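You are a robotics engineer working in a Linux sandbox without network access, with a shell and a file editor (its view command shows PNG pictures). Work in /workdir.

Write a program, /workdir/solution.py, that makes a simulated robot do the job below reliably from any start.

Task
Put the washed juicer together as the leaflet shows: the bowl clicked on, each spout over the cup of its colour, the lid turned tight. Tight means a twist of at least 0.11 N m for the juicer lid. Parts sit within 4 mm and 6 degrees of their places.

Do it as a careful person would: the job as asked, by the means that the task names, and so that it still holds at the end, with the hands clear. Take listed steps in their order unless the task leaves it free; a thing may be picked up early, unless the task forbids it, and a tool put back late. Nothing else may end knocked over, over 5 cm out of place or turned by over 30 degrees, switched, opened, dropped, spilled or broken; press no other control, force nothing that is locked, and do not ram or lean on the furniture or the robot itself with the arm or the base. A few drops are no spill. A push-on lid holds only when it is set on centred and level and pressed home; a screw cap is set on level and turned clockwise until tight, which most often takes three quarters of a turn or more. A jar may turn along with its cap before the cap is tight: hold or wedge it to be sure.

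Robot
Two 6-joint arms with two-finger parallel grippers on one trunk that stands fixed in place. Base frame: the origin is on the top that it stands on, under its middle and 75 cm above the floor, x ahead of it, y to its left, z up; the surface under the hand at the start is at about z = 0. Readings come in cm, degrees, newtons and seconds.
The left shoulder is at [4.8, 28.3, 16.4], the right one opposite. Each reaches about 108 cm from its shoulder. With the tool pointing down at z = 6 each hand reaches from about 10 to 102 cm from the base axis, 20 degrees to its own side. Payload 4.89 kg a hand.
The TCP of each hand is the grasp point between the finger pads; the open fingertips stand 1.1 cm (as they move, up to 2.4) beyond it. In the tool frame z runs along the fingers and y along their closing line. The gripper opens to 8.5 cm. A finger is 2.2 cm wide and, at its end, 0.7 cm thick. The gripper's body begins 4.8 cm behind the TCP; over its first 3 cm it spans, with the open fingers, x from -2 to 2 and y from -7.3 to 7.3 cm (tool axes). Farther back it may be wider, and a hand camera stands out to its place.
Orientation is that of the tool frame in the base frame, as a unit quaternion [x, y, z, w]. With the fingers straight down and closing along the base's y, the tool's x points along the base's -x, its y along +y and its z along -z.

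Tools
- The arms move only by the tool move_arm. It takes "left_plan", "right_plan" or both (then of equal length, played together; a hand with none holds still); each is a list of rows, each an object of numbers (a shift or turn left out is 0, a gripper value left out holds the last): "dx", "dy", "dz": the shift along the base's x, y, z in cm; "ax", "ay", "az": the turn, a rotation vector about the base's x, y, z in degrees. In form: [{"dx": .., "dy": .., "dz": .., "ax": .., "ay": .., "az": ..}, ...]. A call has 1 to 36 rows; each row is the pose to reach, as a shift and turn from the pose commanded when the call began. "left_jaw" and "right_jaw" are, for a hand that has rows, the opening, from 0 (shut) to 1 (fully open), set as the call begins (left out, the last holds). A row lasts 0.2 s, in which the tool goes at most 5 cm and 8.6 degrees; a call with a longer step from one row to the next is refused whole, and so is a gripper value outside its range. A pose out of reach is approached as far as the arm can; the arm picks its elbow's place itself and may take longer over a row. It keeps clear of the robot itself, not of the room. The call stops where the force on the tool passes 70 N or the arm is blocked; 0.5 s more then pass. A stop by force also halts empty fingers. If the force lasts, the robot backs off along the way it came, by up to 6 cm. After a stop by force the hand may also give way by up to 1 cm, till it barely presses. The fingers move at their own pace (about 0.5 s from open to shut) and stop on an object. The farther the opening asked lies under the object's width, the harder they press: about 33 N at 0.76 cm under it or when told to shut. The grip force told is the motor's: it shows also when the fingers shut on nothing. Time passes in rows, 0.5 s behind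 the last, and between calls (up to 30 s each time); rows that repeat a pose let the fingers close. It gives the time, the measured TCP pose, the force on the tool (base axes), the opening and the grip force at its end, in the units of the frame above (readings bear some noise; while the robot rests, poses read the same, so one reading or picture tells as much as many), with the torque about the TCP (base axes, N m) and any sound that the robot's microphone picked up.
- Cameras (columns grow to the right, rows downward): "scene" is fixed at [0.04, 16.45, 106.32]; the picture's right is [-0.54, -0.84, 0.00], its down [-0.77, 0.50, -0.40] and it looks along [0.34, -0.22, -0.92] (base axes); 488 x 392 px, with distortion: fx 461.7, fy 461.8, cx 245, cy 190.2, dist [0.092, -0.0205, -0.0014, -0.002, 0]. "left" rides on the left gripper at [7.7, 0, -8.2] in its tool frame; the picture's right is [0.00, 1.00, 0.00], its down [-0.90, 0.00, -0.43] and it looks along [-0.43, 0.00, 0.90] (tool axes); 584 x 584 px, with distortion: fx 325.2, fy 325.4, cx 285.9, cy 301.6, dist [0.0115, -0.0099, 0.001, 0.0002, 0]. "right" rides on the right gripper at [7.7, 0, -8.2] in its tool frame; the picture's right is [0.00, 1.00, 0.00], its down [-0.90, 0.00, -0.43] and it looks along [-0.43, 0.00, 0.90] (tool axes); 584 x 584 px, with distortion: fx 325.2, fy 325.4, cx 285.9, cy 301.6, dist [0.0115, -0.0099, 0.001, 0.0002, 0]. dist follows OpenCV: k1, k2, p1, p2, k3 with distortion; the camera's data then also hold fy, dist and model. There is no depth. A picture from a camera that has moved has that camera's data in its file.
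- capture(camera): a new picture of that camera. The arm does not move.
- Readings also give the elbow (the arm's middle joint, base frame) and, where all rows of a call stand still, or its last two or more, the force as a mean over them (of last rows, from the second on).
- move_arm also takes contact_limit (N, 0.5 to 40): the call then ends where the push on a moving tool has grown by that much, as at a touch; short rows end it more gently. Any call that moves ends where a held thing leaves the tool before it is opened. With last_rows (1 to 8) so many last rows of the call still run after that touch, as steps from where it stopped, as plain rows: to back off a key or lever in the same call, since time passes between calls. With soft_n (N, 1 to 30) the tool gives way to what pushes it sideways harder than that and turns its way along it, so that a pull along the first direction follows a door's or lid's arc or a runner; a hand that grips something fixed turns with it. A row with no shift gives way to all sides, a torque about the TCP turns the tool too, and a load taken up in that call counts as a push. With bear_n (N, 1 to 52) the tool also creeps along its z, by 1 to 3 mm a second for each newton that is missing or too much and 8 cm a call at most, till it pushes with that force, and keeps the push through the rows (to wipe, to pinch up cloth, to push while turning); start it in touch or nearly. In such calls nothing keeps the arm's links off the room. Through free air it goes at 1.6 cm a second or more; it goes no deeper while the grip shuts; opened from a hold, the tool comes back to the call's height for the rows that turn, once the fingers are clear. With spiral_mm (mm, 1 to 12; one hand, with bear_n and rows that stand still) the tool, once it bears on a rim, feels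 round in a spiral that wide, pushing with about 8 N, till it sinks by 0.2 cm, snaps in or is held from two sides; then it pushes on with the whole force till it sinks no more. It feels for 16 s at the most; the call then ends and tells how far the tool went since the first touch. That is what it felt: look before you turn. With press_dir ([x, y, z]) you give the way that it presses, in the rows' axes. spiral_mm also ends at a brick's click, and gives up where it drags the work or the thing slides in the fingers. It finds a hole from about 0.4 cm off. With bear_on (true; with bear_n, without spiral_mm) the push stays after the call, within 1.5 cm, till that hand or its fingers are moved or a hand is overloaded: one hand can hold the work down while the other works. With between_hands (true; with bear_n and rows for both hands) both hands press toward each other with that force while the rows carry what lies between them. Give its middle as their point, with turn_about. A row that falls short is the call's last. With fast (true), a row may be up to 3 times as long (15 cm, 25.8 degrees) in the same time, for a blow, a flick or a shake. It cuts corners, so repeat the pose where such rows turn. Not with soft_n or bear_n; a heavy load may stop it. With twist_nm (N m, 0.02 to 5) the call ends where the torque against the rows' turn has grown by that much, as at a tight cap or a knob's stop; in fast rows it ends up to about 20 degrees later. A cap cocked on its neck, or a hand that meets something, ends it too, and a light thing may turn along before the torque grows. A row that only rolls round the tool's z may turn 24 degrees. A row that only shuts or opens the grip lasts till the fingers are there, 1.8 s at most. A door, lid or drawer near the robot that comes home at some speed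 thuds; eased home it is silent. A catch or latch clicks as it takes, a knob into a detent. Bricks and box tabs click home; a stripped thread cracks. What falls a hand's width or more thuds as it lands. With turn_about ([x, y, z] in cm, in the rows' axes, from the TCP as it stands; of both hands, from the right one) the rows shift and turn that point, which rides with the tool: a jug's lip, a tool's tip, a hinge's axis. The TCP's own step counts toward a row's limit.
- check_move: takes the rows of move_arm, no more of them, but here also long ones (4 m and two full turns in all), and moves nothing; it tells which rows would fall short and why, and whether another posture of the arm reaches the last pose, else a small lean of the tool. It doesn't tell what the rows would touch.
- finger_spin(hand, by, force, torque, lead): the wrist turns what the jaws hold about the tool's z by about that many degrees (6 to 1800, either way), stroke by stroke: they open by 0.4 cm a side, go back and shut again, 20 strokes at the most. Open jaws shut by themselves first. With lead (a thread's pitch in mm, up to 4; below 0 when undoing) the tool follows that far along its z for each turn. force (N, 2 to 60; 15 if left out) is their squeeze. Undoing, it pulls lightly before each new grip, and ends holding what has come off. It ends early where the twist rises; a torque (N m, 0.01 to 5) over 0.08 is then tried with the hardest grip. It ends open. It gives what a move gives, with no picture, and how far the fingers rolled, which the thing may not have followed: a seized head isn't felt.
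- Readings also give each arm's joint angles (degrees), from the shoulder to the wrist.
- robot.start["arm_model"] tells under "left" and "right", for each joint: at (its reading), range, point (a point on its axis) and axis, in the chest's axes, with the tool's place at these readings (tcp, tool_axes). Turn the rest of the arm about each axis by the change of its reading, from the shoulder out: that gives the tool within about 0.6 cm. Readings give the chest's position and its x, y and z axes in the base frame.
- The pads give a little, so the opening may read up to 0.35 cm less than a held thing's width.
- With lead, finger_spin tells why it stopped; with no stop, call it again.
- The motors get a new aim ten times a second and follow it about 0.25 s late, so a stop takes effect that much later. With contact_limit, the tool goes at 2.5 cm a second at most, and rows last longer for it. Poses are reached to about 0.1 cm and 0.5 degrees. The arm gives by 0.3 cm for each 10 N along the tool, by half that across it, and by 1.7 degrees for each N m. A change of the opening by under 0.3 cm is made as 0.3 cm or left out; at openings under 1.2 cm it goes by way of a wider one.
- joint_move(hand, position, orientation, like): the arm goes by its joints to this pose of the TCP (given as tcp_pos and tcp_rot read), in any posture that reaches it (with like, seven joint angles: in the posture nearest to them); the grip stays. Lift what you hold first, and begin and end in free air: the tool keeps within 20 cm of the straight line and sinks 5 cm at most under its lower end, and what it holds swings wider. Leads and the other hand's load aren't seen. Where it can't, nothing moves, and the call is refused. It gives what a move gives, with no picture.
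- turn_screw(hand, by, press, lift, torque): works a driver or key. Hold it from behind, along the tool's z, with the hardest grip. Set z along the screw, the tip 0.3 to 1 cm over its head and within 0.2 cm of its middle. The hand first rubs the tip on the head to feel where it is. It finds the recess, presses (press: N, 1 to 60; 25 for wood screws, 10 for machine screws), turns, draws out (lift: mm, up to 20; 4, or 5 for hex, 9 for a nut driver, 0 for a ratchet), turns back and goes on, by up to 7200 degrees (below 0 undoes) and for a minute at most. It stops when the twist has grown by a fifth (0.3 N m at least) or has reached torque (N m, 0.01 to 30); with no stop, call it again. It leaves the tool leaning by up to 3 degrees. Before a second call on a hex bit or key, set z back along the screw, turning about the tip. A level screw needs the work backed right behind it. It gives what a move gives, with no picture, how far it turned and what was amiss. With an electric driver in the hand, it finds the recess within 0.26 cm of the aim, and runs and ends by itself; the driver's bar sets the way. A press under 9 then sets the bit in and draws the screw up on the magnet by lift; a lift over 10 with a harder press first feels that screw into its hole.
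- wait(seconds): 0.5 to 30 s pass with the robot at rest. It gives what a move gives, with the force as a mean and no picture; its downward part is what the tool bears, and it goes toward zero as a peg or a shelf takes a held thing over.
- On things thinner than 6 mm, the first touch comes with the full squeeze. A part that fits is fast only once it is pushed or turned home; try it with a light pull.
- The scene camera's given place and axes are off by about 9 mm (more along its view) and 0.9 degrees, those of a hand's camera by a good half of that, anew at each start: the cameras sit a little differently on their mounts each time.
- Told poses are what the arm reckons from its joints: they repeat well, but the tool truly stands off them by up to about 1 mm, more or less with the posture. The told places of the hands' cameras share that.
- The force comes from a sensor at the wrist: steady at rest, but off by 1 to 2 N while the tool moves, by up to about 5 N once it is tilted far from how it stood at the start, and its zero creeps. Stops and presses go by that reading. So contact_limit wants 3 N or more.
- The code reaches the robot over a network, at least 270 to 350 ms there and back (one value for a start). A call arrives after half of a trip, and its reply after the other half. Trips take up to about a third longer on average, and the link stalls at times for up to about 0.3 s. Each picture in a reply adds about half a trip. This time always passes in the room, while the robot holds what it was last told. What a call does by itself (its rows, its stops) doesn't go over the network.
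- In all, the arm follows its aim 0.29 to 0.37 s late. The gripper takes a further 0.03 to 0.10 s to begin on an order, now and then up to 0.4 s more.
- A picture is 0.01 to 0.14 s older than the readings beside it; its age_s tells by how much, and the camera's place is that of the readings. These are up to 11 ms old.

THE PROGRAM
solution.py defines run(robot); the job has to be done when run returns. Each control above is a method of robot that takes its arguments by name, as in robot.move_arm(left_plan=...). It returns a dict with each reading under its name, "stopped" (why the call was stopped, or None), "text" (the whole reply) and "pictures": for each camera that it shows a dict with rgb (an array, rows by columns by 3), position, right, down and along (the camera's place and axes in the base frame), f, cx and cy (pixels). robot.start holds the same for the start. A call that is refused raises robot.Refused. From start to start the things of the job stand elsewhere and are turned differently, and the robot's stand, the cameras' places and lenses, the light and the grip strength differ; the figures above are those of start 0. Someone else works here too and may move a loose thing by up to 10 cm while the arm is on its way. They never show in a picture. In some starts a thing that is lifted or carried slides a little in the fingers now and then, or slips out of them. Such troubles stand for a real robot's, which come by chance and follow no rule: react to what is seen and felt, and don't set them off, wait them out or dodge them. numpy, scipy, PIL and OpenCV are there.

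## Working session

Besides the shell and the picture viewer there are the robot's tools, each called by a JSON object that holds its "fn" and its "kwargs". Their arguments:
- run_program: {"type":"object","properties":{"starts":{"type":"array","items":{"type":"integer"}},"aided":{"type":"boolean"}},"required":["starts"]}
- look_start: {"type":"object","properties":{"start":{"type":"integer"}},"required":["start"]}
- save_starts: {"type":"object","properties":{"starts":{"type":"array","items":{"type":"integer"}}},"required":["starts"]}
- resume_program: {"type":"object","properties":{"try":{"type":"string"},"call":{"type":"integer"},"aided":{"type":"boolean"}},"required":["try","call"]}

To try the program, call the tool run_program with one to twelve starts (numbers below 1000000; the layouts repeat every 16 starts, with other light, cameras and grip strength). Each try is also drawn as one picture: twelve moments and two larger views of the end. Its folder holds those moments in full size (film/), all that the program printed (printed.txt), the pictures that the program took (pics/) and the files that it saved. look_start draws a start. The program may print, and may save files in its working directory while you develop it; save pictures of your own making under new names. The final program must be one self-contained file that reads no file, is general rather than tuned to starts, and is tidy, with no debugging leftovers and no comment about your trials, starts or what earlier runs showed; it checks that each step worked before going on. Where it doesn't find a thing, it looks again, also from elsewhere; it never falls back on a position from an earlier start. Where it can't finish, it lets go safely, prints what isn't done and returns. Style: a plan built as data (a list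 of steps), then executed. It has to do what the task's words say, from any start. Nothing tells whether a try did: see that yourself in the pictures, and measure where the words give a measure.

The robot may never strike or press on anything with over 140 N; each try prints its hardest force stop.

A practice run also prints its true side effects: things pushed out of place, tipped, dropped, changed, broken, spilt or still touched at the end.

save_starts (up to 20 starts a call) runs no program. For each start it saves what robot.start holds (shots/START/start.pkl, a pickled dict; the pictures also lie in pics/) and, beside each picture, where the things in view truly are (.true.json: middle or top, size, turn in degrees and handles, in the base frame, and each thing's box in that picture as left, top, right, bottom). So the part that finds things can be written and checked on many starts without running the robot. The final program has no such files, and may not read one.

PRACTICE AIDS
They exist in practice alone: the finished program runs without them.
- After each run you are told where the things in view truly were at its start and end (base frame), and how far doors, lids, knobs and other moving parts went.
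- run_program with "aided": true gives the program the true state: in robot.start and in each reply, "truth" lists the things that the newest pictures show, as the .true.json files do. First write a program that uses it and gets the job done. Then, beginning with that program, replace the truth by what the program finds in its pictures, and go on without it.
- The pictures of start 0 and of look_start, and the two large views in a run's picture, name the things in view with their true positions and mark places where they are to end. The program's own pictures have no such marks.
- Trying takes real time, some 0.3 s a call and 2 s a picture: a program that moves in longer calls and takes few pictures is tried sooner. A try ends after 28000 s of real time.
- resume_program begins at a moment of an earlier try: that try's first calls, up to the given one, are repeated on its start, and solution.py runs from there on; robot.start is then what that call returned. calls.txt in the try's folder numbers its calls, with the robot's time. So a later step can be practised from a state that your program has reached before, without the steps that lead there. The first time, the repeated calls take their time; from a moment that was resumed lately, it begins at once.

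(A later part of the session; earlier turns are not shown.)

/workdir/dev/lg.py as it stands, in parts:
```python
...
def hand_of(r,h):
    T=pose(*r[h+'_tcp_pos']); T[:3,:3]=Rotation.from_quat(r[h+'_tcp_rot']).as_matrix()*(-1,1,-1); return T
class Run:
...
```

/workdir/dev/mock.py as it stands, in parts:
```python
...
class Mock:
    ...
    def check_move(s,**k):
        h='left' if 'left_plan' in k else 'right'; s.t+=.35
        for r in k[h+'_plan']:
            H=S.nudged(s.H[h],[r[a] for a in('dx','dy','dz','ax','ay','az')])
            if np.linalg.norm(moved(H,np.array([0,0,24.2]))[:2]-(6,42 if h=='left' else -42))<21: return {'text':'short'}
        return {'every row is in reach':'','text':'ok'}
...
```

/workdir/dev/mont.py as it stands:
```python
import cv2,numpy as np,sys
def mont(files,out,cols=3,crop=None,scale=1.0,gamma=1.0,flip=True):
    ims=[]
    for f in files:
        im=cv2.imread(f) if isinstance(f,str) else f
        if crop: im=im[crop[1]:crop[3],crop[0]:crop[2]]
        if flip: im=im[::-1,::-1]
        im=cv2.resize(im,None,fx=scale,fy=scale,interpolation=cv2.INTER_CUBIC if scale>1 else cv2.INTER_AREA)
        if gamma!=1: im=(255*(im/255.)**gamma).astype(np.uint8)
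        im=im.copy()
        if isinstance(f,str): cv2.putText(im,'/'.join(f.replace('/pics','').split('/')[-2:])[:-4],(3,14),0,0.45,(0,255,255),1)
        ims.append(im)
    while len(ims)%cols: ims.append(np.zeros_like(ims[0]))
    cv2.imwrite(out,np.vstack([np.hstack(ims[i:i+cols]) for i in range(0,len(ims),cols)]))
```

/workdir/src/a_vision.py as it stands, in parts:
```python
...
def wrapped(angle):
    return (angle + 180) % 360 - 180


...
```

{"fn": "run_program", "kwargs": {"starts": [16,17,18,20,21,38,23,25,26,27,29,30], "aided": true}}

```text
start 16: the program ran to its end; ended at 643 s after 327 calls; force stops 0; side effects: none; picture: runs/012_start16/film.png
truly, at the start (base frame, cm): juicer base middle [33.4, -3.9, 5.5], turned 9.0 degrees; juice cup middle [26.4, -24.6, 3.4], turned 61.0 degrees; pulp cup middle [45.8, -39.1, 3.4], turned -90.0 degrees; juice sieve middle [36.6, -37.6, 1.4], turned -90.0 degrees; hopper middle [30.3, 32.1, 2.1], turned -15.0 degrees; strainer basket middle [24.3, -38.7, 4.1], turned 40.0 degrees; auger middle [32.4, 20.7, 4.1], turned -93.0 degrees; pusher middle [23.4, 22.5, 4.4], turned -93.0 degrees; juicing bowl middle [43.7, 27.6, 4.2], turned -93.0 degrees; juicer lid middle [43.1, -24.8, 4.2], turned -90.0 degrees; juicer leaflet middle [61.8, -29.7, 13.3], turned -90.0 degrees; square bowl middle [54.1, 52.7, 17.1], turned -78.0 degrees; square bowl middle [62.8, 35.2, 2.2], turned -113.0 degrees; teal tray middle [35.2, 28.0, 0.6], turned -93.0 degrees; wire rack middle [59.2, 59.9, 8.6], turned -90.0 degrees; blue tray middle [34.8, -30.6, 0.6], turned -90.0 degrees
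truly, at the end (base frame, cm): juicer base middle [33.5, -3.9, 5.5], turned 9.0 degrees; juice cup middle [43.0, -2.4, 3.7], turned 55.0 degrees; pulp cup middle [23.8, -5.6, 3.7], turned -84.0 degrees; juice sieve middle [43.0, -2.4, 6.8], turned -89.0 degrees; hopper middle [33.5, -3.9, 22.5], turned -21.0 degrees; pusher middle [33.5, -4.0, 21.4], turned -103.0 degrees; juicing bowl middle [33.6, -3.9, 11.8], turned 10.0 degrees; juicer lid middle [33.6, -3.9, 18.5], turned 85.0 degrees; square bowl middle [54.1, 52.7, 17.1], turned -78.0 degrees; blue tray middle [34.8, -30.6, 0.6], turned -90.0 degrees; teal tray middle [35.2, 28.0, 0.6], turned -93.0 degrees; wire rack middle [59.2, 59.9, 8.6], turned -90.0 degrees; juicer leaflet middle [61.8, -29.7, 13.3], turned -90.0 degrees
Trouble: the pusher does not go onto its place.
Trouble: the pusher does not go onto its place.
The juicer is put together.

start 17: the program ran to its end; ended at 584 s after 296 calls; force stops 0; side effects: none; picture: runs/012_start17/film.png
truly, at the start (base frame, cm): juicer base middle [38.1, 1.5, 5.5], turned -161.0 degrees; juice cup middle [31.2, -25.1, 3.4], turned 98.0 degrees; pulp cup middle [45.8, -39.1, 3.4], turned -90.0 degrees; juice sieve middle [36.0, -39.7, 1.4], turned 135.0 degrees; hopper middle [23.0, 32.9, 2.1], turned 70.0 degrees; strainer basket middle [25.4, -37.4, 4.1], turned -90.0 degrees; auger middle [32.3, 19.9, 4.1], turned -90.0 degrees; pusher middle [23.3, 21.4, 4.4], turned -90.0 degrees; juicing bowl middle [45.3, 30.6, 4.2], turned 75.0 degrees; juicer lid middle [43.1, -24.8, 4.2], turned -90.0 degrees; square bowl middle [53.9, 52.4, 17.1], turned -80.0 degrees; wire rack middle [59.3, 59.5, 8.6], turned -92.0 degrees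; square bowl middle [63.4, 64.8, 17.1], turned -83.0 degrees; square bowl middle [53.9, 65.4, 17.2], turned -98.0 degrees; square bowl middle [63.5, 35.1, 2.2], turned -72.0 degrees; juicer leaflet middle [61.6, -32.1, 13.3], turned -90.0 degrees
truly, at the end (base frame, cm): juicer base middle [38.1, 1.5, 5.5], turned -161.0 degrees; juice cup middle [28.8, -1.5, 3.7], turned 103.0 degrees; pulp cup middle [47.4, 4.7, 3.7], turned -86.0 degrees; juice sieve middle [28.8, -1.5, 6.8], turned 139.0 degrees; hopper middle [38.2, 1.6, 22.5], turned 47.0 degrees; pusher middle [38.3, 1.5, 21.4], turned -86.0 degrees; juicing bowl middle [38.1, 1.5, 11.8], turned -161.0 degrees; juicer lid middle [38.1, 1.5, 18.5], turned 94.0 degrees; blue tray middle [34.8, -30.6, 0.6], turned -90.0 degrees; teal tray middle [34.8, 27.4, 0.6], turned -90.0 degrees; wire rack middle [59.3, 59.5, 8.6], turned -92.0 degrees; juicer leaflet middle [61.6, -32.1, 13.3], turned -90.0 degrees
Trouble: the strainer basket is not where it was.
Trouble: the pusher does not go onto its place.
The juicer is put together.

start 18: the program ran to its end; ended at 493 s after 261 calls; force stops 0; side effects: none; picture: runs/012_start18/film.png
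truly, at the start (base frame, cm): juicer base middle [25.1, 4.1, 5.5], turned -34.0 degrees; juice cup middle [25.9, -19.2, 3.4], turned 21.0 degrees; pulp cup middle [40.5, -31.3, 3.4], turned 88.0 degrees; juice sieve middle [31.6, -32.6, 1.4], turned -90.0 degrees; hopper middle [26.2, 37.4, 2.1], turned 69.0 degrees; strainer basket middle [20.4, -32.4, 4.1], turned -90.0 degrees; auger middle [27.9, 25.0, 4.1], turned -91.0 degrees; pusher middle [18.9, 26.6, 4.4], turned -91.0 degrees; juicing bowl middle [39.0, 32.3, 4.2], turned -91.0 degrees; juicer lid middle [38.1, -19.8, 4.2], turned -90.0 degrees; square bowl middle [50.0, 57.1, 17.1], turned -78.0 degrees; square bowl middle [49.5, 70.1, 17.2], turned -96.0 degrees; square bowl middle [59.0, 69.8, 17.1], turned -81.0 degrees; wire rack middle [55.0, 64.4, 8.6], turned -90.0 degrees; square bowl middle [58.3, 40.8, 2.2], turned -88.0 degrees; juicer leaflet middle [56.8, -26.6, 13.3], turned -90.0 degrees
truly, at the end (base frame, cm): juicer base middle [25.1, 4.1, 5.5], turned -34.0 degrees; juice cup middle [33.2, -1.3, 3.7], turned 1.0 degrees; pulp cup middle [17.1, 9.8, 3.7], turned 68.0 degrees; juice sieve middle [33.2, -1.3, 6.8], turned -95.0 degrees; hopper middle [25.1, 4.1, 22.5], turned 34.0 degrees; pusher middle [25.0, 4.2, 21.4], turned -140.0 degrees; juicing bowl middle [25.2, 4.1, 11.8], turned -35.0 degrees; juicer lid middle [25.1, 4.1, 18.5], turned 84.0 degrees; square bowl middle [50.0, 57.1, 17.1], turned -78.0 degrees; teal tray middle [30.5, 32.5, 0.6], turned -91.0 degrees; juicer leaflet middle [56.8, -26.6, 13.3], turned -90.0 degrees; blue tray middle [29.8, -25.6, 0.6], turned -90.0 degrees; wire rack middle [55.0, 64.4, 8.6], turned -90.0 degrees; square bowl middle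 [58.3, 40.8, 2.2], turned -88.0 degrees
Trouble: the lid is not where it was.
The juicer is put together.

start 20: the program ran to its end; ended at 823 s after 466 calls; force stops 0; side effects: none; picture: runs/012_start20/film.png
truly, at the start (base frame, cm): juicer base middle [42.5, -2.9, 5.5], turned -11.0 degrees; juice cup middle [31.6, -25.2, 3.4], turned 79.0 degrees; pulp cup middle [45.1, -44.1, 3.4], turned -92.0 degrees; juice sieve middle [36.4, -41.3, 1.4], turned -26.0 degrees; hopper middle [27.1, 32.0, 2.1], turned -113.0 degrees; strainer basket middle [24.8, -41.8, 4.1], turned -92.0 degrees; auger middle [32.3, 14.9, 4.1], turned -90.0 degrees; pusher middle [23.3, 16.4, 4.4], turned -90.0 degrees; juicing bowl middle [43.3, 22.3, 4.2], turned -90.0 degrees; juicer lid middle [42.8, -29.7, 4.2], turned -92.0 degrees; square bowl middle [53.3, 46.7, 17.1], turned -79.0 degrees; juicer leaflet middle [61.8, -36.6, 13.3], turned -90.0 degrees; wire rack middle [58.6, 53.8, 8.6], turned -91.0 degrees; square bowl middle [62.7, 59.2, 17.1], turned -83.0 degrees; square bowl middle [53.2, 59.7, 17.2], turned -97.0 degrees; square bowl middle [62.1, 26.3, 2.2], turned -108.0 degrees
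truly, at the end (base frame, cm): juicer base middle [42.5, -2.9, 5.5], turned -11.0 degrees; juice cup middle [52.1, -4.6, 3.7], turned 82.0 degrees; pulp cup middle [32.8, -0.9, 3.7], turned -93.0 degrees; juice sieve middle [52.1, -4.5, 6.8], turned -21.0 degrees; hopper middle [42.5, -2.8, 22.6], turned -111.0 degrees; strainer basket middle [42.6, -2.9, 13.2], turned -40.0 degrees; auger middle [42.5, -2.8, 13.2], turned -97.0 degrees; pusher middle [23.4, 16.7, 4.4], turned -99.0 degrees; juicing bowl middle [42.6, -2.9, 11.9], turned -21.0 degrees; juicer lid middle [42.5, -2.9, 18.6], turned 82.0 degrees; square bowl middle [53.3, 46.7, 17.1], turned -79.0 degrees; square bowl middle [53.2, 59.7, 17.2], turned -97.0 degrees; blue tray middle [34.4, -35.3, 0.6], turned -92.0 degrees; wire rack middle [58.6, 53.8, 8.6], turned -91.0 degrees; square bowl middle [62.7, 59.2, 17.1], turned -83.0 degrees; juicer leaflet middle [61.8, -36.6, 13.3], turned -90.0 degrees
Trouble: the hopper did not come up.
Trouble: the pusher does not go onto its place.
Trouble: the pusher does not go onto its place.
Trouble: the pusher does not go onto its place.
Trouble: the pusher does not go onto its place.
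Trouble: the pusher does not go onto its place.
Not done: set the pusher in the chute.

start 21: the program ran to its end; ended at 454 s after 245 calls; force stops 0; side effects: none; picture: runs/012_start21/film.png
truly, at the start (base frame, cm): juicer base middle [27.7, 8.9, 5.5], turned 177.0 degrees; juice cup middle [19.3, -3.7, 3.0], turned 175.0 degrees; pulp cup middle [41.4, -26.8, 3.4], turned -116.0 degrees; juice sieve middle [31.6, -27.6, 1.4], turned -90.0 degrees; hopper middle [24.7, 44.3, 2.1], turned 1.0 degrees; strainer basket middle [20.4, -27.4, 4.1], turned -90.0 degrees; auger middle [27.3, 29.9, 4.1], turned -90.0 degrees; pusher middle [18.3, 31.4, 4.4], turned -90.0 degrees; juicing bowl middle [38.3, 37.3, 4.2], turned -90.0 degrees; juicer lid middle [38.1, -14.8, 4.2], turned -90.0 degrees; teal tray middle [29.8, 37.4, 0.6], turned -90.0 degrees; square bowl middle [47.6, 61.9, 17.1], turned -79.0 degrees; juicer leaflet middle [56.6, -22.3, 13.3], turned -90.0 degrees; square bowl middle [57.4, 39.4, 2.2], turned -114.0 degrees; blue tray middle [29.8, -20.6, 0.6], turned -90.0 degrees; wire rack middle [52.8, 69.0, 8.6], turned -91.0 degrees
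truly, at the end (base frame, cm): juicer base middle [27.7, 8.9, 5.5], turned 177.0 degrees; juice sieve middle [18.0, 9.6, 6.8], turned -94.0 degrees; hopper middle [27.7, 8.9, 22.5], turned -5.0 degrees; pusher middle [27.7, 9.0, 21.4], turned -64.0 degrees; juicing bowl middle [27.7, 8.9, 11.8], turned 177.0 degrees; juicer lid middle [27.7, 8.9, 18.5], turned 87.0 degrees; square bowl middle [47.6, 61.9, 17.1], turned -79.0 degrees; teal tray middle [29.8, 37.4, 0.6], turned -90.0 degrees; juicer leaflet middle [56.6, -22.3, 13.3], turned -90.0 degrees; blue tray middle [29.8, -20.6, 0.6], turned -90.0 degrees; wire rack middle [52.8, 69.0, 8.6], turned -91.0 degrees; square bowl middle [57.4, 39.4, 2.2], turned -114.0 degrees
The juicer is put together.

start 38: the program ran to its end; ended at 721 s after 362 calls; force stops 0; side effects: none; picture: runs/012_start38/film.png
truly, at the start (base frame, cm): juicer base middle [38.2, 12.3, 5.5], turned 162.0 degrees; juice cup middle [26.9, -3.5, 3.0], turned 74.0 degrees; pulp cup middle [40.8, -29.1, 3.4], turned -90.0 degrees; juice sieve middle [32.6, -28.4, 1.4], turned 76.0 degrees; hopper middle [22.5, 46.2, 2.1], turned 76.0 degrees; strainer basket middle [20.4, -27.4, 4.1], turned -90.0 degrees; auger middle [27.3, 29.9, 4.1], turned -90.0 degrees; pusher middle [18.3, 31.4, 4.4], turned -90.0 degrees; juicing bowl middle [39.3, 44.5, 4.2], turned -10.0 degrees; juicer lid middle [38.1, -14.8, 4.2], turned -90.0 degrees; square bowl middle [49.7, 62.7, 17.1], turned -78.0 degrees; teal tray middle [29.8, 37.4, 0.6], turned -90.0 degrees; square bowl middle [58.6, 44.2, 2.2], turned -107.0 degrees; juicer leaflet middle [56.8, -21.6, 13.3], turned -90.0 degrees; wire rack middle [54.8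, 69.9, 8.6], turned -90.0 degrees; blue tray middle [29.8, -20.6, 0.6], turned -90.0 degrees
truly, at the end (base frame, cm): juicer base middle [38.2, 12.3, 5.5], turned 162.0 degrees; juice cup middle [29.0, 15.3, 3.7], turned 72.0 degrees; pulp cup middle [47.6, 9.2, 3.7], turned -93.0 degrees; juice sieve middle [29.0, 15.3, 6.8], turned 73.0 degrees; hopper middle [22.5, 46.2, 2.1], turned 76.0 degrees; strainer basket middle [38.2, 12.2, 13.1], turned -77.0 degrees; auger middle [27.3, 29.9, 4.1], turned -90.0 degrees; juicing bowl middle [38.1, 12.3, 11.8], turned 163.0 degrees; juicer lid middle [38.1, -14.8, 4.2], turned -90.0 degrees; teal tray middle [29.8, 37.4, 0.6], turned -90.0 degrees; juicer leaflet middle [56.8, -21.6, 13.3], turned -90.0 degrees; blue tray middle [29.8, -20.6, 0.6], turned -90.0 degrees; square bowl middle [58.6, 44.2, 2.2], turned -107.0 degrees; wire rack middle [54.8, 69.9, 8.6], turned -90.0 degrees
Trouble: the auger was not found.
Trouble: the auger was not found.
Trouble: the auger was not found.
Trouble: the auger was not found.
Trouble: the auger was not found.
Not done: set the auger on the shaft; set the lid on the bowl; turn the lid tight; set the hopper on the lid; set the pusher in the chute.

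start 23: the program ran to its end; ended at 448 s after 242 calls; force stops 0; side effects: none; picture: runs/012_start23/film.png
truly, at the start (base frame, cm): juicer base middle [33.7, 3.5, 5.5], turned -159.0 degrees; pulp cup middle [45.8, -34.1, 3.4], turned -90.0 degrees; juice sieve middle [36.6, -32.6, 1.4], turned -90.0 degrees; hopper middle [25.8, 39.2, 2.1], turned -90.0 degrees; strainer basket middle [25.4, -32.4, 4.1], turned -90.0 degrees; auger middle [32.3, 24.9, 4.1], turned -90.0 degrees; pusher middle [23.3, 26.4, 4.4], turned -90.0 degrees; juicing bowl middle [43.3, 32.3, 4.2], turned -90.0 degrees; juicer lid middle [43.1, -19.8, 4.2], turned -90.0 degrees; square bowl middle [52.8, 58.4, 17.1], turned -79.0 degrees; square bowl middle [52.5, 71.4, 17.2], turned -97.0 degrees; wire rack middle [58.0, 65.5, 8.6], turned -91.0 degrees; juicer leaflet middle [61.5, -30.0, 13.3], turned -90.0 degrees; square bowl middle [62.0, 70.9, 17.1], turned -82.0 degrees; square bowl middle [63.9, 40.2, 2.2], turned -109.0 degrees; teal tray middle [34.8, 32.4, 0.6], turned -90.0 degrees
truly, at the end (base frame, cm): juicer base middle [33.7, 3.5, 5.5], turned -159.0 degrees; juice cup middle [24.5, 0.1, 3.7], turned -41.0 degrees; pulp cup middle [42.8, 7.0, 3.7], turned -84.0 degrees; juice sieve middle [24.5, 0.1, 6.8], turned -84.0 degrees; hopper middle [33.7, 3.6, 22.5], turned -129.0 degrees; pusher middle [33.8, 3.6, 21.4], turned -84.0 degrees; juicing bowl middle [33.6, 3.6, 11.8], turned -162.0 degrees; juicer lid middle [33.6, 3.6, 18.5], turned 93.0 degrees; square bowl middle [52.8, 58.4, 17.1], turned -79.0 degrees; teal tray middle [34.8, 32.4, 0.6], turned -90.0 degrees; blue tray middle [34.8, -25.6, 0.6], turned -90.0 degrees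; square bowl middle [52.5, 71.4, 17.2], turned -97.0 degrees; juicer leaflet middle [61.5, -30.0, 13.3], turned -90.0 degrees; wire rack middle [58.0, 65.5, 8.6], turned -91.0 degrees
The juicer is put together.

start 25: the program ran to its end; ended at 452 s after 242 calls; force stops 0; side effects: none; picture: runs/012_start25/film.png
truly, at the start (base frame, cm): juicer base middle [38.3, 3.3, 5.5], turned 90.0 degrees; juice cup middle [31.2, -18.1, 3.4], turned 95.0 degrees; pulp cup middle [47.1, -32.1, 3.4], turned 86.0 degrees; juice sieve middle [36.4, -32.4, 1.4], turned -91.0 degrees; hopper middle [25.7, 38.7, 2.1], turned -85.0 degrees; strainer basket middle [23.9, -28.3, 4.1], turned -80.0 degrees; auger middle [33.3, 25.0, 4.1], turned -85.0 degrees; pusher middle [24.2, 25.7, 4.4], turned -85.0 degrees; juicing bowl middle [46.3, 39.4, 4.2], turned 3.0 degrees; juicer lid middle [43.2, -19.8, 4.2], turned -91.0 degrees; square bowl middle [54.6, 58.2, 17.1], turned -78.0 degrees; square bowl middle [63.7, 40.3, 2.2], turned -84.0 degrees; wire rack middle [59.6, 65.4, 8.6], turned -90.0 degrees; square bowl middle [63.6, 70.9, 17.1], turned -81.0 degrees; teal tray middle [35.2, 32.7, 0.6], turned -85.0 degrees; juicer leaflet middle [61.8, -26.6, 13.3], turned -90.0 degrees
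truly, at the end (base frame, cm): juicer base middle [38.3, 3.3, 5.5], turned 90.0 degrees; juice cup middle [38.2, 13.3, 3.7], turned 170.0 degrees; pulp cup middle [38.1, -6.4, 3.7], turned 160.0 degrees; juice sieve middle [38.2, 13.3, 6.8], turned -39.0 degrees; hopper middle [38.3, 3.3, 22.5], turned -131.0 degrees; pusher middle [38.4, 3.4, 21.4], turned -85.0 degrees; juicing bowl middle [38.3, 3.3, 11.8], turned 90.0 degrees; juicer lid middle [38.3, 3.3, 18.5], turned 88.0 degrees; square bowl middle [54.6, 58.2, 17.1], turned -78.0 degrees; teal tray middle [35.2, 32.7, 0.6], turned -85.0 degrees; blue tray middle [34.8, -25.4, 0.6], turned -91.0 degrees; juicer leaflet middle [61.8, -26.6, 13.3], turned -90.0 degrees; wire rack middle [59.6, 65.4, 8.6], turned -90.0 degrees
The juicer is put together.

start 26: the program ran to its end; ended at 835 s after 439 calls; force stops 0; side effects: none; picture: runs/012_start26/film.png
truly, at the start (base frame, cm): juicer base middle [32.0, 14.0, 5.5], turned -10.0 degrees; juice cup middle [27.9, -12.6, 3.4], turned 112.0 degrees; pulp cup middle [45.7, -30.3, 3.4], turned -90.0 degrees; juice sieve middle [36.5, -28.8, 1.4], turned -90.0 degrees; hopper middle [22.7, 42.3, 2.1], turned 115.0 degrees; strainer basket middle [25.3, -28.7, 4.1], turned -90.0 degrees; auger middle [32.3, 29.9, 4.1], turned -90.0 degrees; pusher middle [23.3, 31.4, 4.4], turned -90.0 degrees; juicing bowl middle [43.3, 37.3, 4.2], turned -90.0 degrees; juicer lid middle [42.9, -16.0, 4.2], turned -90.0 degrees; square bowl middle [54.5, 62.0, 17.1], turned -78.0 degrees; square bowl middle [54.0, 75.1, 17.2], turned -96.0 degrees; wire rack middle [59.6, 69.3, 8.6], turned -90.0 degrees; square bowl middle [63.5, 74.7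, 17.1], turned -81.0 degrees; teal tray middle [34.8, 37.4, 0.6], turned -90.0 degrees; square bowl middle [64.0, 39.6, 2.2], turned -89.0 degrees
truly, at the end (base frame, cm): juicer base middle [32.0, 14.0, 5.5], turned -10.0 degrees; juice cup middle [41.7, 12.2, 3.7], turned 116.0 degrees; pulp cup middle [22.3, 15.8, 3.7], turned -85.0 degrees; juice sieve middle [41.6, 12.2, 6.8], turned -85.0 degrees; hopper middle [31.9, 14.1, 22.5], turned 114.0 degrees; pusher middle [31.9, 14.0, 21.4], turned -85.0 degrees; juicing bowl middle [32.1, 14.1, 11.8], turned -16.0 degrees; juicer lid middle [32.0, 14.1, 18.5], turned 89.0 degrees; teal tray middle [34.8, 37.4, 0.6], turned -90.0 degrees; blue tray middle [34.7, -21.8, 0.6], turned -90.0 degrees; juicer leaflet middle [61.9, -23.5, 13.3], turned -90.0 degrees
Trouble: the auger was not found.
Trouble: the auger was not found.
Trouble: the auger was not found.
Trouble: the auger was not found.
The juicer is put together.

start 27: the program ran to its end; ended at 450 s after 242 calls; force stops 0; side effects: none; picture: runs/012_start27/film.png
truly, at the start (base frame, cm): juicer base middle [35.2, -5.9, 5.5], turned -20.0 degrees; juice cup middle [31.4, -26.9, 3.4], turned 33.0 degrees; pulp cup middle [45.8, -44.1, 3.4], turned -90.0 degrees; juice sieve middle [36.6, -42.6, 1.4], turned -90.0 degrees; hopper middle [30.0, 28.2, 2.1], turned 46.0 degrees; strainer basket middle [24.7, -38.6, 4.1], turned -1.0 degrees; auger middle [31.4, 15.5, 4.1], turned -94.0 degrees; pusher middle [22.5, 17.6, 4.4], turned -94.0 degrees; juicing bowl middle [43.5, 23.4, 4.2], turned 90.0 degrees; juicer lid middle [43.1, -29.8, 4.2], turned -90.0 degrees; square bowl middle [61.9, 26.5, 2.2], turned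 -100.0 degrees; square bowl middle [47.4, 48.3, 17.1], turned -78.0 degrees; juicer leaflet middle [61.8, -36.6, 13.3], turned -90.0 degrees; wire rack middle [52.5, 55.5, 8.6], turned -90.0 degrees; square bowl middle [56.5, 61.0, 17.1], turned -81.0 degrees; square bowl middle [47.0, 61.4, 17.2], turned -96.0 degrees
truly, at the end (base frame, cm): juicer base middle [35.2, -5.9, 5.5], turned -21.0 degrees; juice cup middle [44.4, -9.4, 3.7], turned 27.0 degrees; pulp cup middle [26.1, -2.3, 3.7], turned -95.0 degrees; juice sieve middle [44.4, -9.4, 6.8], turned -95.0 degrees; hopper middle [35.2, -5.9, 22.5], turned 40.0 degrees; pusher middle [35.3, -5.9, 21.4], turned -99.0 degrees; juicing bowl middle [35.2, -5.9, 11.8], turned -20.0 degrees; juicer lid middle [35.2, -5.9, 18.5], turned 85.0 degrees; square bowl middle [47.4, 48.3, 17.1], turned -78.0 degrees; square bowl middle [47.0, 61.4, 17.2], turned -96.0 degrees; wire rack middle [52.5, 55.5, 8.6], turned -90.0 degrees; square bowl middle [56.5, 61.0, 17.1], turned -81.0 degrees; blue tray middle [34.8, -35.6, 0.6], turned -90.0 degrees; juicer leaflet middle [61.8, -36.6, 13.3], turned -90.0 degrees; teal tray middle [34.4, 22.8, 0.6], turned -94.0 degrees
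The juicer is put together.

start 29: the program ran to its end; ended at 877 s after 442 calls; force stops 0; side effects: none; picture: runs/012_start29/film.png
truly, at the start (base frame, cm): juicer base middle [33.9, -2.2, 5.5], turned -33.0 degrees; juice cup middle [22.3, -21.1, 3.4], turned 116.0 degrees; pulp cup middle [44.0, -40.2, 3.4], turned 97.0 degrees; juice sieve middle [36.6, -37.6, 1.4], turned -90.0 degrees; hopper middle [28.0, 33.8, 2.1], turned -137.0 degrees; strainer basket middle [23.6, -38.1, 4.1], turned -94.0 degrees; auger middle [32.3, 19.9, 4.1], turned -90.0 degrees; pusher middle [23.3, 21.4, 4.4], turned -90.0 degrees; juicing bowl middle [43.3, 27.4, 4.2], turned -90.0 degrees; juicer lid middle [43.1, -24.8, 4.2], turned -90.0 degrees; square bowl middle [52.9, 51.4, 17.1], turned -77.0 degrees; juicer leaflet middle [61.8, -31.6, 13.3], turned -90.0 degrees; wire rack middle [57.9, 58.7, 8.6], turned -89.0 degrees; square bowl middle [52.2, 64.4, 17.2], turned -95.0 degrees; square bowl middle [61.7, 64.2, 17.1], turned -80.0 degrees; square bowl middle [62.7, 32.5, 2.2], turned -84.0 degrees
truly, at the end (base frame, cm): juicer base middle [33.9, -2.3, 5.5], turned -33.0 degrees; juice cup middle [42.1, -7.6, 3.7], turned 97.0 degrees; pulp cup middle [25.7, 3.2, 3.7], turned 81.0 degrees; juice sieve middle [42.0, -7.6, 6.8], turned -94.0 degrees; hopper middle [34.0, -2.3, 22.5], turned -137.0 degrees; strainer basket middle [33.9, -2.3, 13.1], turned -53.0 degrees; auger middle [33.9, -2.2, 13.1], turned -93.0 degrees; pusher middle [23.2, 21.3, 4.4], turned -88.0 degrees; juicing bowl middle [34.0, -2.3, 11.8], turned -34.0 degrees; juicer lid middle [33.9, -2.3, 18.5], turned 87.0 degrees; square bowl middle [52.9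, 51.4, 17.1], turned -77.0 degrees; blue tray middle [34.8, -30.6, 0.6], turned -90.0 degrees; teal tray middle [34.8, 27.4, 0.6], turned -90.0 degrees; wire rack middle [57.9, 58.7, 8.6], turned -89.0 degrees; juicer leaflet middle [61.8, -31.6, 13.3], turned -90.0 degrees
Trouble: the pulp cup is not where it was.
Trouble: the pusher does not go onto its place.
Trouble: the pusher does not go onto its place.
Trouble: the pusher does not go onto its place.
Trouble: the pusher does not go onto its place.
Trouble: the pusher does not go onto its place.
Not done: set the pusher in the chute.

start 30: the program ran to its end; ended at 457 s after 254 calls; force stops 0; side effects: none; picture: runs/012_start30/film.png
truly, at the start (base frame, cm): juicer base middle [35.2, -2.7, 5.5], turned 2.0 degrees; juice cup middle [29.4, -21.2, 3.4], turned 43.0 degrees; pulp cup middle [45.8, -34.1, 3.4], turned -90.0 degrees; juice sieve middle [36.6, -32.6, 1.4], turned -90.0 degrees; hopper middle [23.1, 42.2, 2.1], turned -87.0 degrees; strainer basket middle [25.4, -32.4, 4.1], turned -90.0 degrees; auger middle [32.3, 24.9, 4.1], turned -90.0 degrees; pusher middle [23.3, 26.4, 4.4], turned -90.0 degrees; juicing bowl middle [43.3, 32.3, 4.2], turned -90.0 degrees; juicer lid middle [43.1, -19.8, 4.2], turned -90.0 degrees; square bowl middle [47.3, 57.1, 17.1], turned -72.0 degrees; wire rack middle [51.6, 64.9, 8.6], turned -84.0 degrees; square bowl middle [54.9, 70.7, 17.1], turned -75.0 degrees; square bowl middle [45.4, 70.0, 17.2], turned -90.0 degrees; square bowl middle [65.9, 40.4, 2.2], turned -89.0 degrees; juicer leaflet middle [61.8, -26.6, 13.3], turned -90.0 degrees
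truly, at the end (base frame, cm): juicer base middle [35.2, -2.7, 5.5], turned 2.0 degrees; juice cup middle [44.9, -2.2, 3.7], turned 30.0 degrees; pulp cup middle [25.4, -3.0, 3.7], turned -88.0 degrees; juice sieve middle [44.9, -2.2, 6.8], turned -88.0 degrees; hopper middle [35.2, -2.6, 22.5], turned -87.0 degrees; pusher middle [35.1, -2.8, 21.4], turned -88.0 degrees; juicing bowl middle [35.2, -2.7, 11.8], turned 2.0 degrees; juicer lid middle [35.2, -2.7, 18.5], turned 92.0 degrees; square bowl middle [47.3, 57.1, 17.1], turned -72.0 degrees; teal tray middle [34.8, 32.4, 0.6], turned -90.0 degrees; wire rack middle [51.6, 64.9, 8.6], turned -84.0 degrees; blue tray middle [34.8, -25.6, 0.6], turned -90.0 degrees; square bowl middle [54.9, 70.7, 17.1], turned -75.0 degrees; juicer leaflet middle [61.8, -26.6, 13.3], turned -90.0 degrees
The juicer is put together.
```

```bash
cd /workdir/dev && cat > t20.py <<'E'
from lg import *
for d in sys.argv[1:]:
  r=Run(d); last=None; on=False
  print('==',d)
  for i,(n,kw,x) in enumerate(r.log):
    N=r.notes.get(i,[])
    if any(l.startswith('lowered bowl') for l in N): on=True
    if not on: continue
    T={t['name']:t for t in (x.get('truth') or [])} if isinstance(x,dict) else {}
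    if 'juicing bowl' in T:
        t=T['juicing bowl']; s=(t['yaw'],t['centre'][2],t['tilt'],T.get('juicer base',{}).get('yaw'))
        if s!=last: print(i,n,'bowl',s,'lid',T.get('juicer lid',{}).get('yaw'),{k:v for k,v in kw.items() if 'plan' not in k},[re.sub(' +',' ',l)[:80] for l in N if l.startswith(('check','twist','lower'))])
        last=s
E
python3 t20.py 012_start{20,26,23} | cut -c1-220; grep -h -e 'heard' -e twist ../runs/012_start20/trace.txt | cut -c1-200
```

```text
== 012_start20
115 move_arm bowl (-10.0, 11.9, 0, -11.0) lid -92.0 {'contact_limit': 4} ['lowered bowl True 0.09 [-0.01 -0. ] 0.44']
121 move_arm bowl (-10.0, 11.8, 0, -11.0) lid -92.0 {'bear_n': 22} []
197 move_arm bowl (-10.0, 11.9, 0, -11.0) lid -87.0 {'right_jaw': 0.0} []
199 move_arm bowl (-11.0, 11.9, 0, -11.0) lid 154.0 {'bear_n': 6, 'twist_nm': 0.06} []
200 move_arm bowl (-5.0, 11.9, 0, -11.0) lid 109.0 {'bear_n': 6, 'twist_nm': 0.06} []
201 move_arm bowl (-6.0, 11.9, 0, -11.0) lid 106.0 {'bear_n': 12} ['twist 0.13']
203 move_arm bowl (-7.0, 11.8, 0, -11.0) lid 98.0 {'bear_n': 12} ['twist 0.18']
204 move_arm bowl (-9.0, 11.9, 0, -11.0) lid 94.0 {'bear_n': 12} ['twist 0.22']
205 move_arm bowl (-13.0, 11.9, 0, -11.0) lid 90.0 {'bear_n': 12} ['twist 0.21']
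206 move_arm bowl (-17.0, 11.9, 0, -11.0) lid 86.0 {'bear_n': 12} ['twist 0.23']
207 move_arm bowl (-21.0, 11.9, 0, -11.0) lid 82.0 {'bear_n': 12} ['twist 0.21']
== 012_start26
115 move_arm bowl (-11.0, 11.9, 0, -10.0) lid -90.0 {'contact_limit': 4} ['lowered bowl True 0.11 [-0.04 -0.03] 0.52']
121 move_arm bowl (-11.0, 11.8, 0, -10.0) lid -90.0 {'bear_n': 22} []
374 move_arm bowl (-12.0, 11.8, 0, -10.0) lid 155.0 {'bear_n': 6, 'twist_nm': 0.06} []
375 move_arm bowl (-11.0, 11.8, 0, -10.0) lid 113.0 {'bear_n': 6, 'twist_nm': 0.06} []
376 move_arm bowl (-12.0, 11.8, 0, -10.0) lid 110.0 {'bear_n': 12} ['twist 0.09']
377 move_arm bowl (-13.0, 11.8, 0, -10.0) lid 106.0 {'bear_n': 12} ['twist 0.15']
382 move_arm bowl (-16.0, 11.8, 0, -10.0) lid 89.0 {'bear_n': 12} ['twist 0.52']
== 012_start23
115 move_arm bowl (-159.0, 11.9, 0, -159.0) lid -90.0 {'contact_limit': 4} ['lowered bowl True 0.27 [-0.07 -0.03] 0.49']
121 move_arm bowl (-159.0, 11.8, 0, -159.0) lid -90.0 {'bear_n': 22} []
190 move_arm bowl (-160.0, 11.8, 0, -159.0) lid 157.0 {'bear_n': 6, 'twist_nm': 0.06} []
191 move_arm bowl (-159.0, 11.8, 0, -159.0) lid 112.0 {'bear_n': 6, 'twist_nm': 0.06} []
192 move_arm bowl (-161.0, 11.8, 0, -159.0) lid 108.0 {'bear_n': 12} ['twist 0.14']
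196 move_arm bowl (-162.0, 11.8, 0, -159.0) lid 93.0 {'bear_n': 12} ['twist 0.38']
121 t=225.3 l p=[42.65, -2.79, 11.76] yaw=5.3 F=[-5.5, 2.6, 22.3] T=[0.36, 0.03, 0.04] w=2.28 {'bear_n': 22} heard: snap
197 t=360.5 r p=[42.61, -2.67, 23.47] yaw=114.9 F=[-4.2, -3.1, 3.0] T=[0.24, -0.11, 0.01] w=4.44 {'right_jaw': 0.0} heard: pop
198 t=363.4 r p=[42.64, -2.72, 23.37] yaw=55.2 F=[-2.2, -2.7, 7.3] T=[0.15, -0.01, 0.04] w=4.44 {'bear_n': 6, 'twist_nm': 0.06} 
199 t=366.4 r p=[42.66, -2.78, 23.25] yaw=-4.8 F=[-2.0, -5.1, 4.3] T=[-0.11, -0.06, 0.05] w=4.44 {'bear_n': 6, 'twist_nm': 0.06} 
200 t=369.0 r p=[42.64, -2.82, 23.2] yaw=-49.0 F=[-1.1, -3.6, 0.3] T=[0.28, -0.1, -0.05] w=4.44 {'bear_n': 6, 'twist_nm': 0.06} stopped in row 9 (right hand): the torque grew by the amount asked; the 
   # twist 0.13
   # twist 0.19
   # twist 0.18
   # twist 0.22
   # twist 0.21
   # twist 0.23
   # twist 0.21
```

```bash
cd /workdir/dev && grep -H 'heard' ../runs/01[012]_*/trace.txt | grep -v 'bear_n.: 22.*snap' | cut -c9-220; cat > t21.py <<'E'
from lg import *
for d in sys.argv[1:]:
  r=Run(d); on=False; out=[]
  for i,(n,kw,x) in enumerate(r.log):
    N=r.notes.get(i,[])
    if any(l.startswith('check lid') for l in N):
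        if on: break
        on=True
    if not on or n!='move_arm': continue
    h='left' if 'left_plan' in kw else 'right'
    T={t['name']:t for t in (x.get('truth') or [])}
    if 'juicing bowl' in T and 'juicer lid' in T and (kw.get(h+'_jaw',1)<1 or 'bear_n' in kw) and x[h+'_tcp_pos'][2]<24.5:
        b=T['juicing bowl']; L=T['juicer lid']; 
        if not out: b0=b['yaw']; l0=L['yaw']
        F=x[h+'_force']
        out.append(f"{'J' if h+'_jaw' in kw else ''}{wrapped(b['yaw']-b0):.0f}/{(l0-L['yaw']+10)%360-10:.0f} t{x[h+'_torque'][2]:.2f} f{np.hypot(*F[:2]):.0f},{F[2]:.0f}".replace('t0.','t.'))
  print(d[4:],h[0],' | '.join(out))
E
python3 t21.py 012_start{16,17,18,20,21,23,25,26,27,29,30} 011_start{3,5,6,8,12,15} | cut -c1-320
```

```text
010_start15/trace.txt:173 t=332.1 l p=[25.76, 0.97, 11.78] yaw=118.9 F=[-5.6, 8.0, 33.3] T=[0.05, 0.24, 0.01] w=2.29 {'bear_n': 32} heard: snap
011_start5/trace.txt:230 t=422.9 r p=[27.82, 8.89, 23.39] yaw=114.7 F=[-0.7, -0.6, 0.3] T=[0.03, -0.04, 0.0] w=4.47 {'right_jaw': 0.0} heard: pop
012_start16/trace.txt:189 t=365.0 r p=[33.59, -4.05, 23.4] yaw=115.3 F=[-1.1, -1.8, -0.2] T=[-0.17, 0.09, -0.01] w=4.49 {'right_jaw': 0.0} heard: pop
012_start20/trace.txt:197 t=360.5 r p=[42.61, -2.67, 23.47] yaw=114.9 F=[-4.2, -3.1, 3.0] T=[0.24, -0.11, 0.01] w=4.44 {'right_jaw': 0.0} heard: pop
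012_start23/trace.txt:188 t=348.7 r p=[33.71, 3.57, 23.48] yaw=115.1 F=[-1.1, -0.9, 3.3] T=[0.08, 0.03, -0.01] w=4.39 {'right_jaw': 0.0} heard: pop
012_start26/trace.txt:372 t=725.0 r p=[32.05, 14.0, 23.39] yaw=115.1 F=[-0.2, -0.7, 0.0] T=[0.02, 0.04, 0.03] w=4.44 {'right_jaw': 0.0} heard: pop
start16 r J0/0 t-0.01 f2,-0 | -1/60 t.04 f4,5 | -1/120 t.03 f4,4 | 5/164 t-0.07 f2,1 | 4/168 t.17 f3,12 | 3/172 t.17 f4,12 | 3/176 t.15 f4,9 | 1/179 t.55 f4,12 | J1/179 t.04 f0,-0
start17 r J0/0 t-0.03 f1,3 | 0/60 t.02 f1,6 | 0/120 t.02 f2,6 | 0/163 t-0.11 f1,2 | 0/166 t.15 f2,11 | 0/170 t.16 f2,11 | 0/174 t.21 f3,12 | 0/178 t.20 f3,10 | 0/180 t.13 f3,12 | 0/180 t.66 f3,13 | J0/180 t.02 f0,1
start18 r J0/0 t.00 f1,1 | 0/59 t.05 f1,5 | 0/119 t.05 f6,5 | 0/167 t-0.12 f2,1 | 0/170 t.18 f3,12 | 0/174 t.22 f2,10 | 0/178 t.21 f3,13 | 0/180 t.55 f3,10 | J0/180 t.01 f1,0
start20 r J0/0 t.01 f5,3 | 0/60 t.04 f3,7 | -1/119 t.05 f5,4 | 5/164 t-0.05 f4,0 | 4/167 t.16 f5,12 | 4/171 t.22 f5,12 | 3/175 t.21 f5,13 | 1/179 t.25 f5,12 | -3/183 t.24 f5,12 | -7/187 t.26 f5,12 | -11/191 t.24 f4,12 | J-11/191 t.01 f1,0
start21 r J0/0 t.01 f5,1 | 0/60 t.03 f5,6 | 0/120 t.03 f5,6 | 0/164 t-0.09 f1,1 | 0/167 t.16 f3,12 | 0/171 t.19 f4,12 | 0/175 t.24 f3,12 | 0/178 t.22 f3,12 | 0/180 t.39 f2,10 | J0/180 t.00 f0,1
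start23 r J0/0 t-0.01 f1,3 | 0/59 t.02 f2,5 | -1/119 t.01 f2,5 | 0/164 t-0.04 f2,-0 | -2/168 t.14 f4,13 | -2/172 t.16 f4,12 | -2/176 t.19 f3,12 | -2/180 t.18 f4,10 | -3/183 t.38 f4,10 | J-3/183 t.00 f1,1
start25 r J0/0 t.02 f1,0 | 0/60 t.06 f3,5 | 0/120 t.04 f4,5 | 0/164 t-0.11 f1,1 | 0/167 t.17 f2,12 | 0/171 t.20 f2,12 | 0/175 t.20 f2,12 | 0/179 t.21 f2,12 | 0/180 t.34 f2,10 | J0/180 t.01 f0,0
start26 r J0/0 t.03 f1,0 | 0/60 t.05 f1,4 | -1/120 t-0.01 f3,5 | 0/162 t-0.03 f2,0 | -1/165 t.11 f4,11 | -2/169 t.17 f5,13 | -2/172 t.19 f4,11 | -2/176 t.24 f4,11 | -2/179 t.22 f4,13 | -2/183 t.30 f3,13 | -5/186 t.54 f4,13 | J-5/186 t.04 f0,-0
start27 r J0/0 t-0.01 f5,1 | 0/60 t.03 f5,5 | 0/120 t.02 f5,5 | 0/164 t-0.10 f1,0 | 0/167 t.13 f2,10 | 0/171 t.18 f2,12 | 0/175 t.21 f2,13 | 0/179 t.20 f3,12 | 0/180 t.54 f2,12 | J0/180 t.02 f1,0
start29 r J0/0 t.00 f1,-0 | 0/60 t.03 f1,5 | 0/120 t.03 f1,4 | 0/165 t-0.12 f0,0 | 0/168 t.15 f3,12 | 0/172 t.18 f3,12 | 0/176 t.20 f3,12 | 0/180 t.18 f3,12 | 0/180 t.54 f2,10 | J0/180 t.00 f0,0
start30 r J0/0 t-0.02 f0,0 | 0/60 t.04 f1,4 | 0/119 t.03 f2,7 | 0/166 t-0.10 f0,0 | 0/169 t.17 f3,12 | 0/173 t.20 f3,12 | 0/177 t.20 f3,12 | 0/180 t.25 f3,12 | 0/180 t.29 f5,12 | 0/180 t.85 f4,12 | J0/180 t.00 f0,-0
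start3 r J0/0 t.02 f3,3 | 0/60 t.03 f1,5 | 0/120 t.02 f3,8 | 0/162 t-0.10 f1,2 | 0/166 t.16 f2,10 | 0/170 t.19 f3,13 | 0/174 t.18 f3,13 | 0/178 t.21 f3,13 | 0/180 t.41 f3,10 | J0/180 t.01 f1,0
start5 r J0/0 t.00 f1,0 | 0/60 t.01 f3,5 | -1/120 t.02 f3,4 | 3/164 t-0.04 f2,1 | 1/168 t.08 f5,11 | 0/171 t.17 f5,11 | 0/175 t.19 f3,13 | 0/179 t.19 f4,11 | 0/181 t.48 f4,12 | J-1/181 t-0.01 f0,0
start6 r J0/0 t-0.03 f4,4 | 0/42 t-0.02 f1,0 | 0/46 t.03 f2,11 | 0/50 t.03 f2,11 | 0/54 t.02 f3,13 | 0/58 t.03 f2,12 | 0/62 t.01 f3,13 | 0/66 t.04 f2,12 | 0/70 t.05 f2,12 | 0/74 t.01 f2,12 | 0/78 t.01 f2,14 | 0/82 t.03 f3,12 | 0/86 t.01 f5,12 | 0/90 t.04 f5,12 | 0/94 t.04 f5,12 | 0/98 t.03 f5,12 | 0/102 t.03 f5,14 | 0/
start8 r J0/0 t.01 f1,1 | 0/60 t.04 f1,6 | 0/120 t.03 f4,6 | 0/168 t-0.15 f1,2 | 0/171 t.17 f3,13 | 0/175 t.20 f2,10 | 0/179 t.20 f2,13 | 0/180 t.49 f2,10 | J0/180 t-0.01 f1,1
start12 r J0/0 t.00 f3,1 | 0/60 t.04 f4,6 | 0/120 t.03 f4,5 | 0/165 t-0.12 f0,1 | 0/168 t.15 f2,12 | 0/172 t.19 f2,13 | 0/176 t.21 f2,10 | 0/180 t.20 f2,12 | 0/181 t.36 f2,11 | J0/181 t.01 f1,0
start15 r J0/0 t.01 f4,1 | 0/59 t.03 f5,5 | 0/119 t.03 f7,5 | 0/163 t-0.11 f2,0 | 0/167 t.16 f4,12 | 0/171 t.19 f4,13 | 0/175 t.21 f3,10 | 0/179 t.20 f4,12 | -1/180 t.41 f3,12 | J-1/180 t.01 f1,-0
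```

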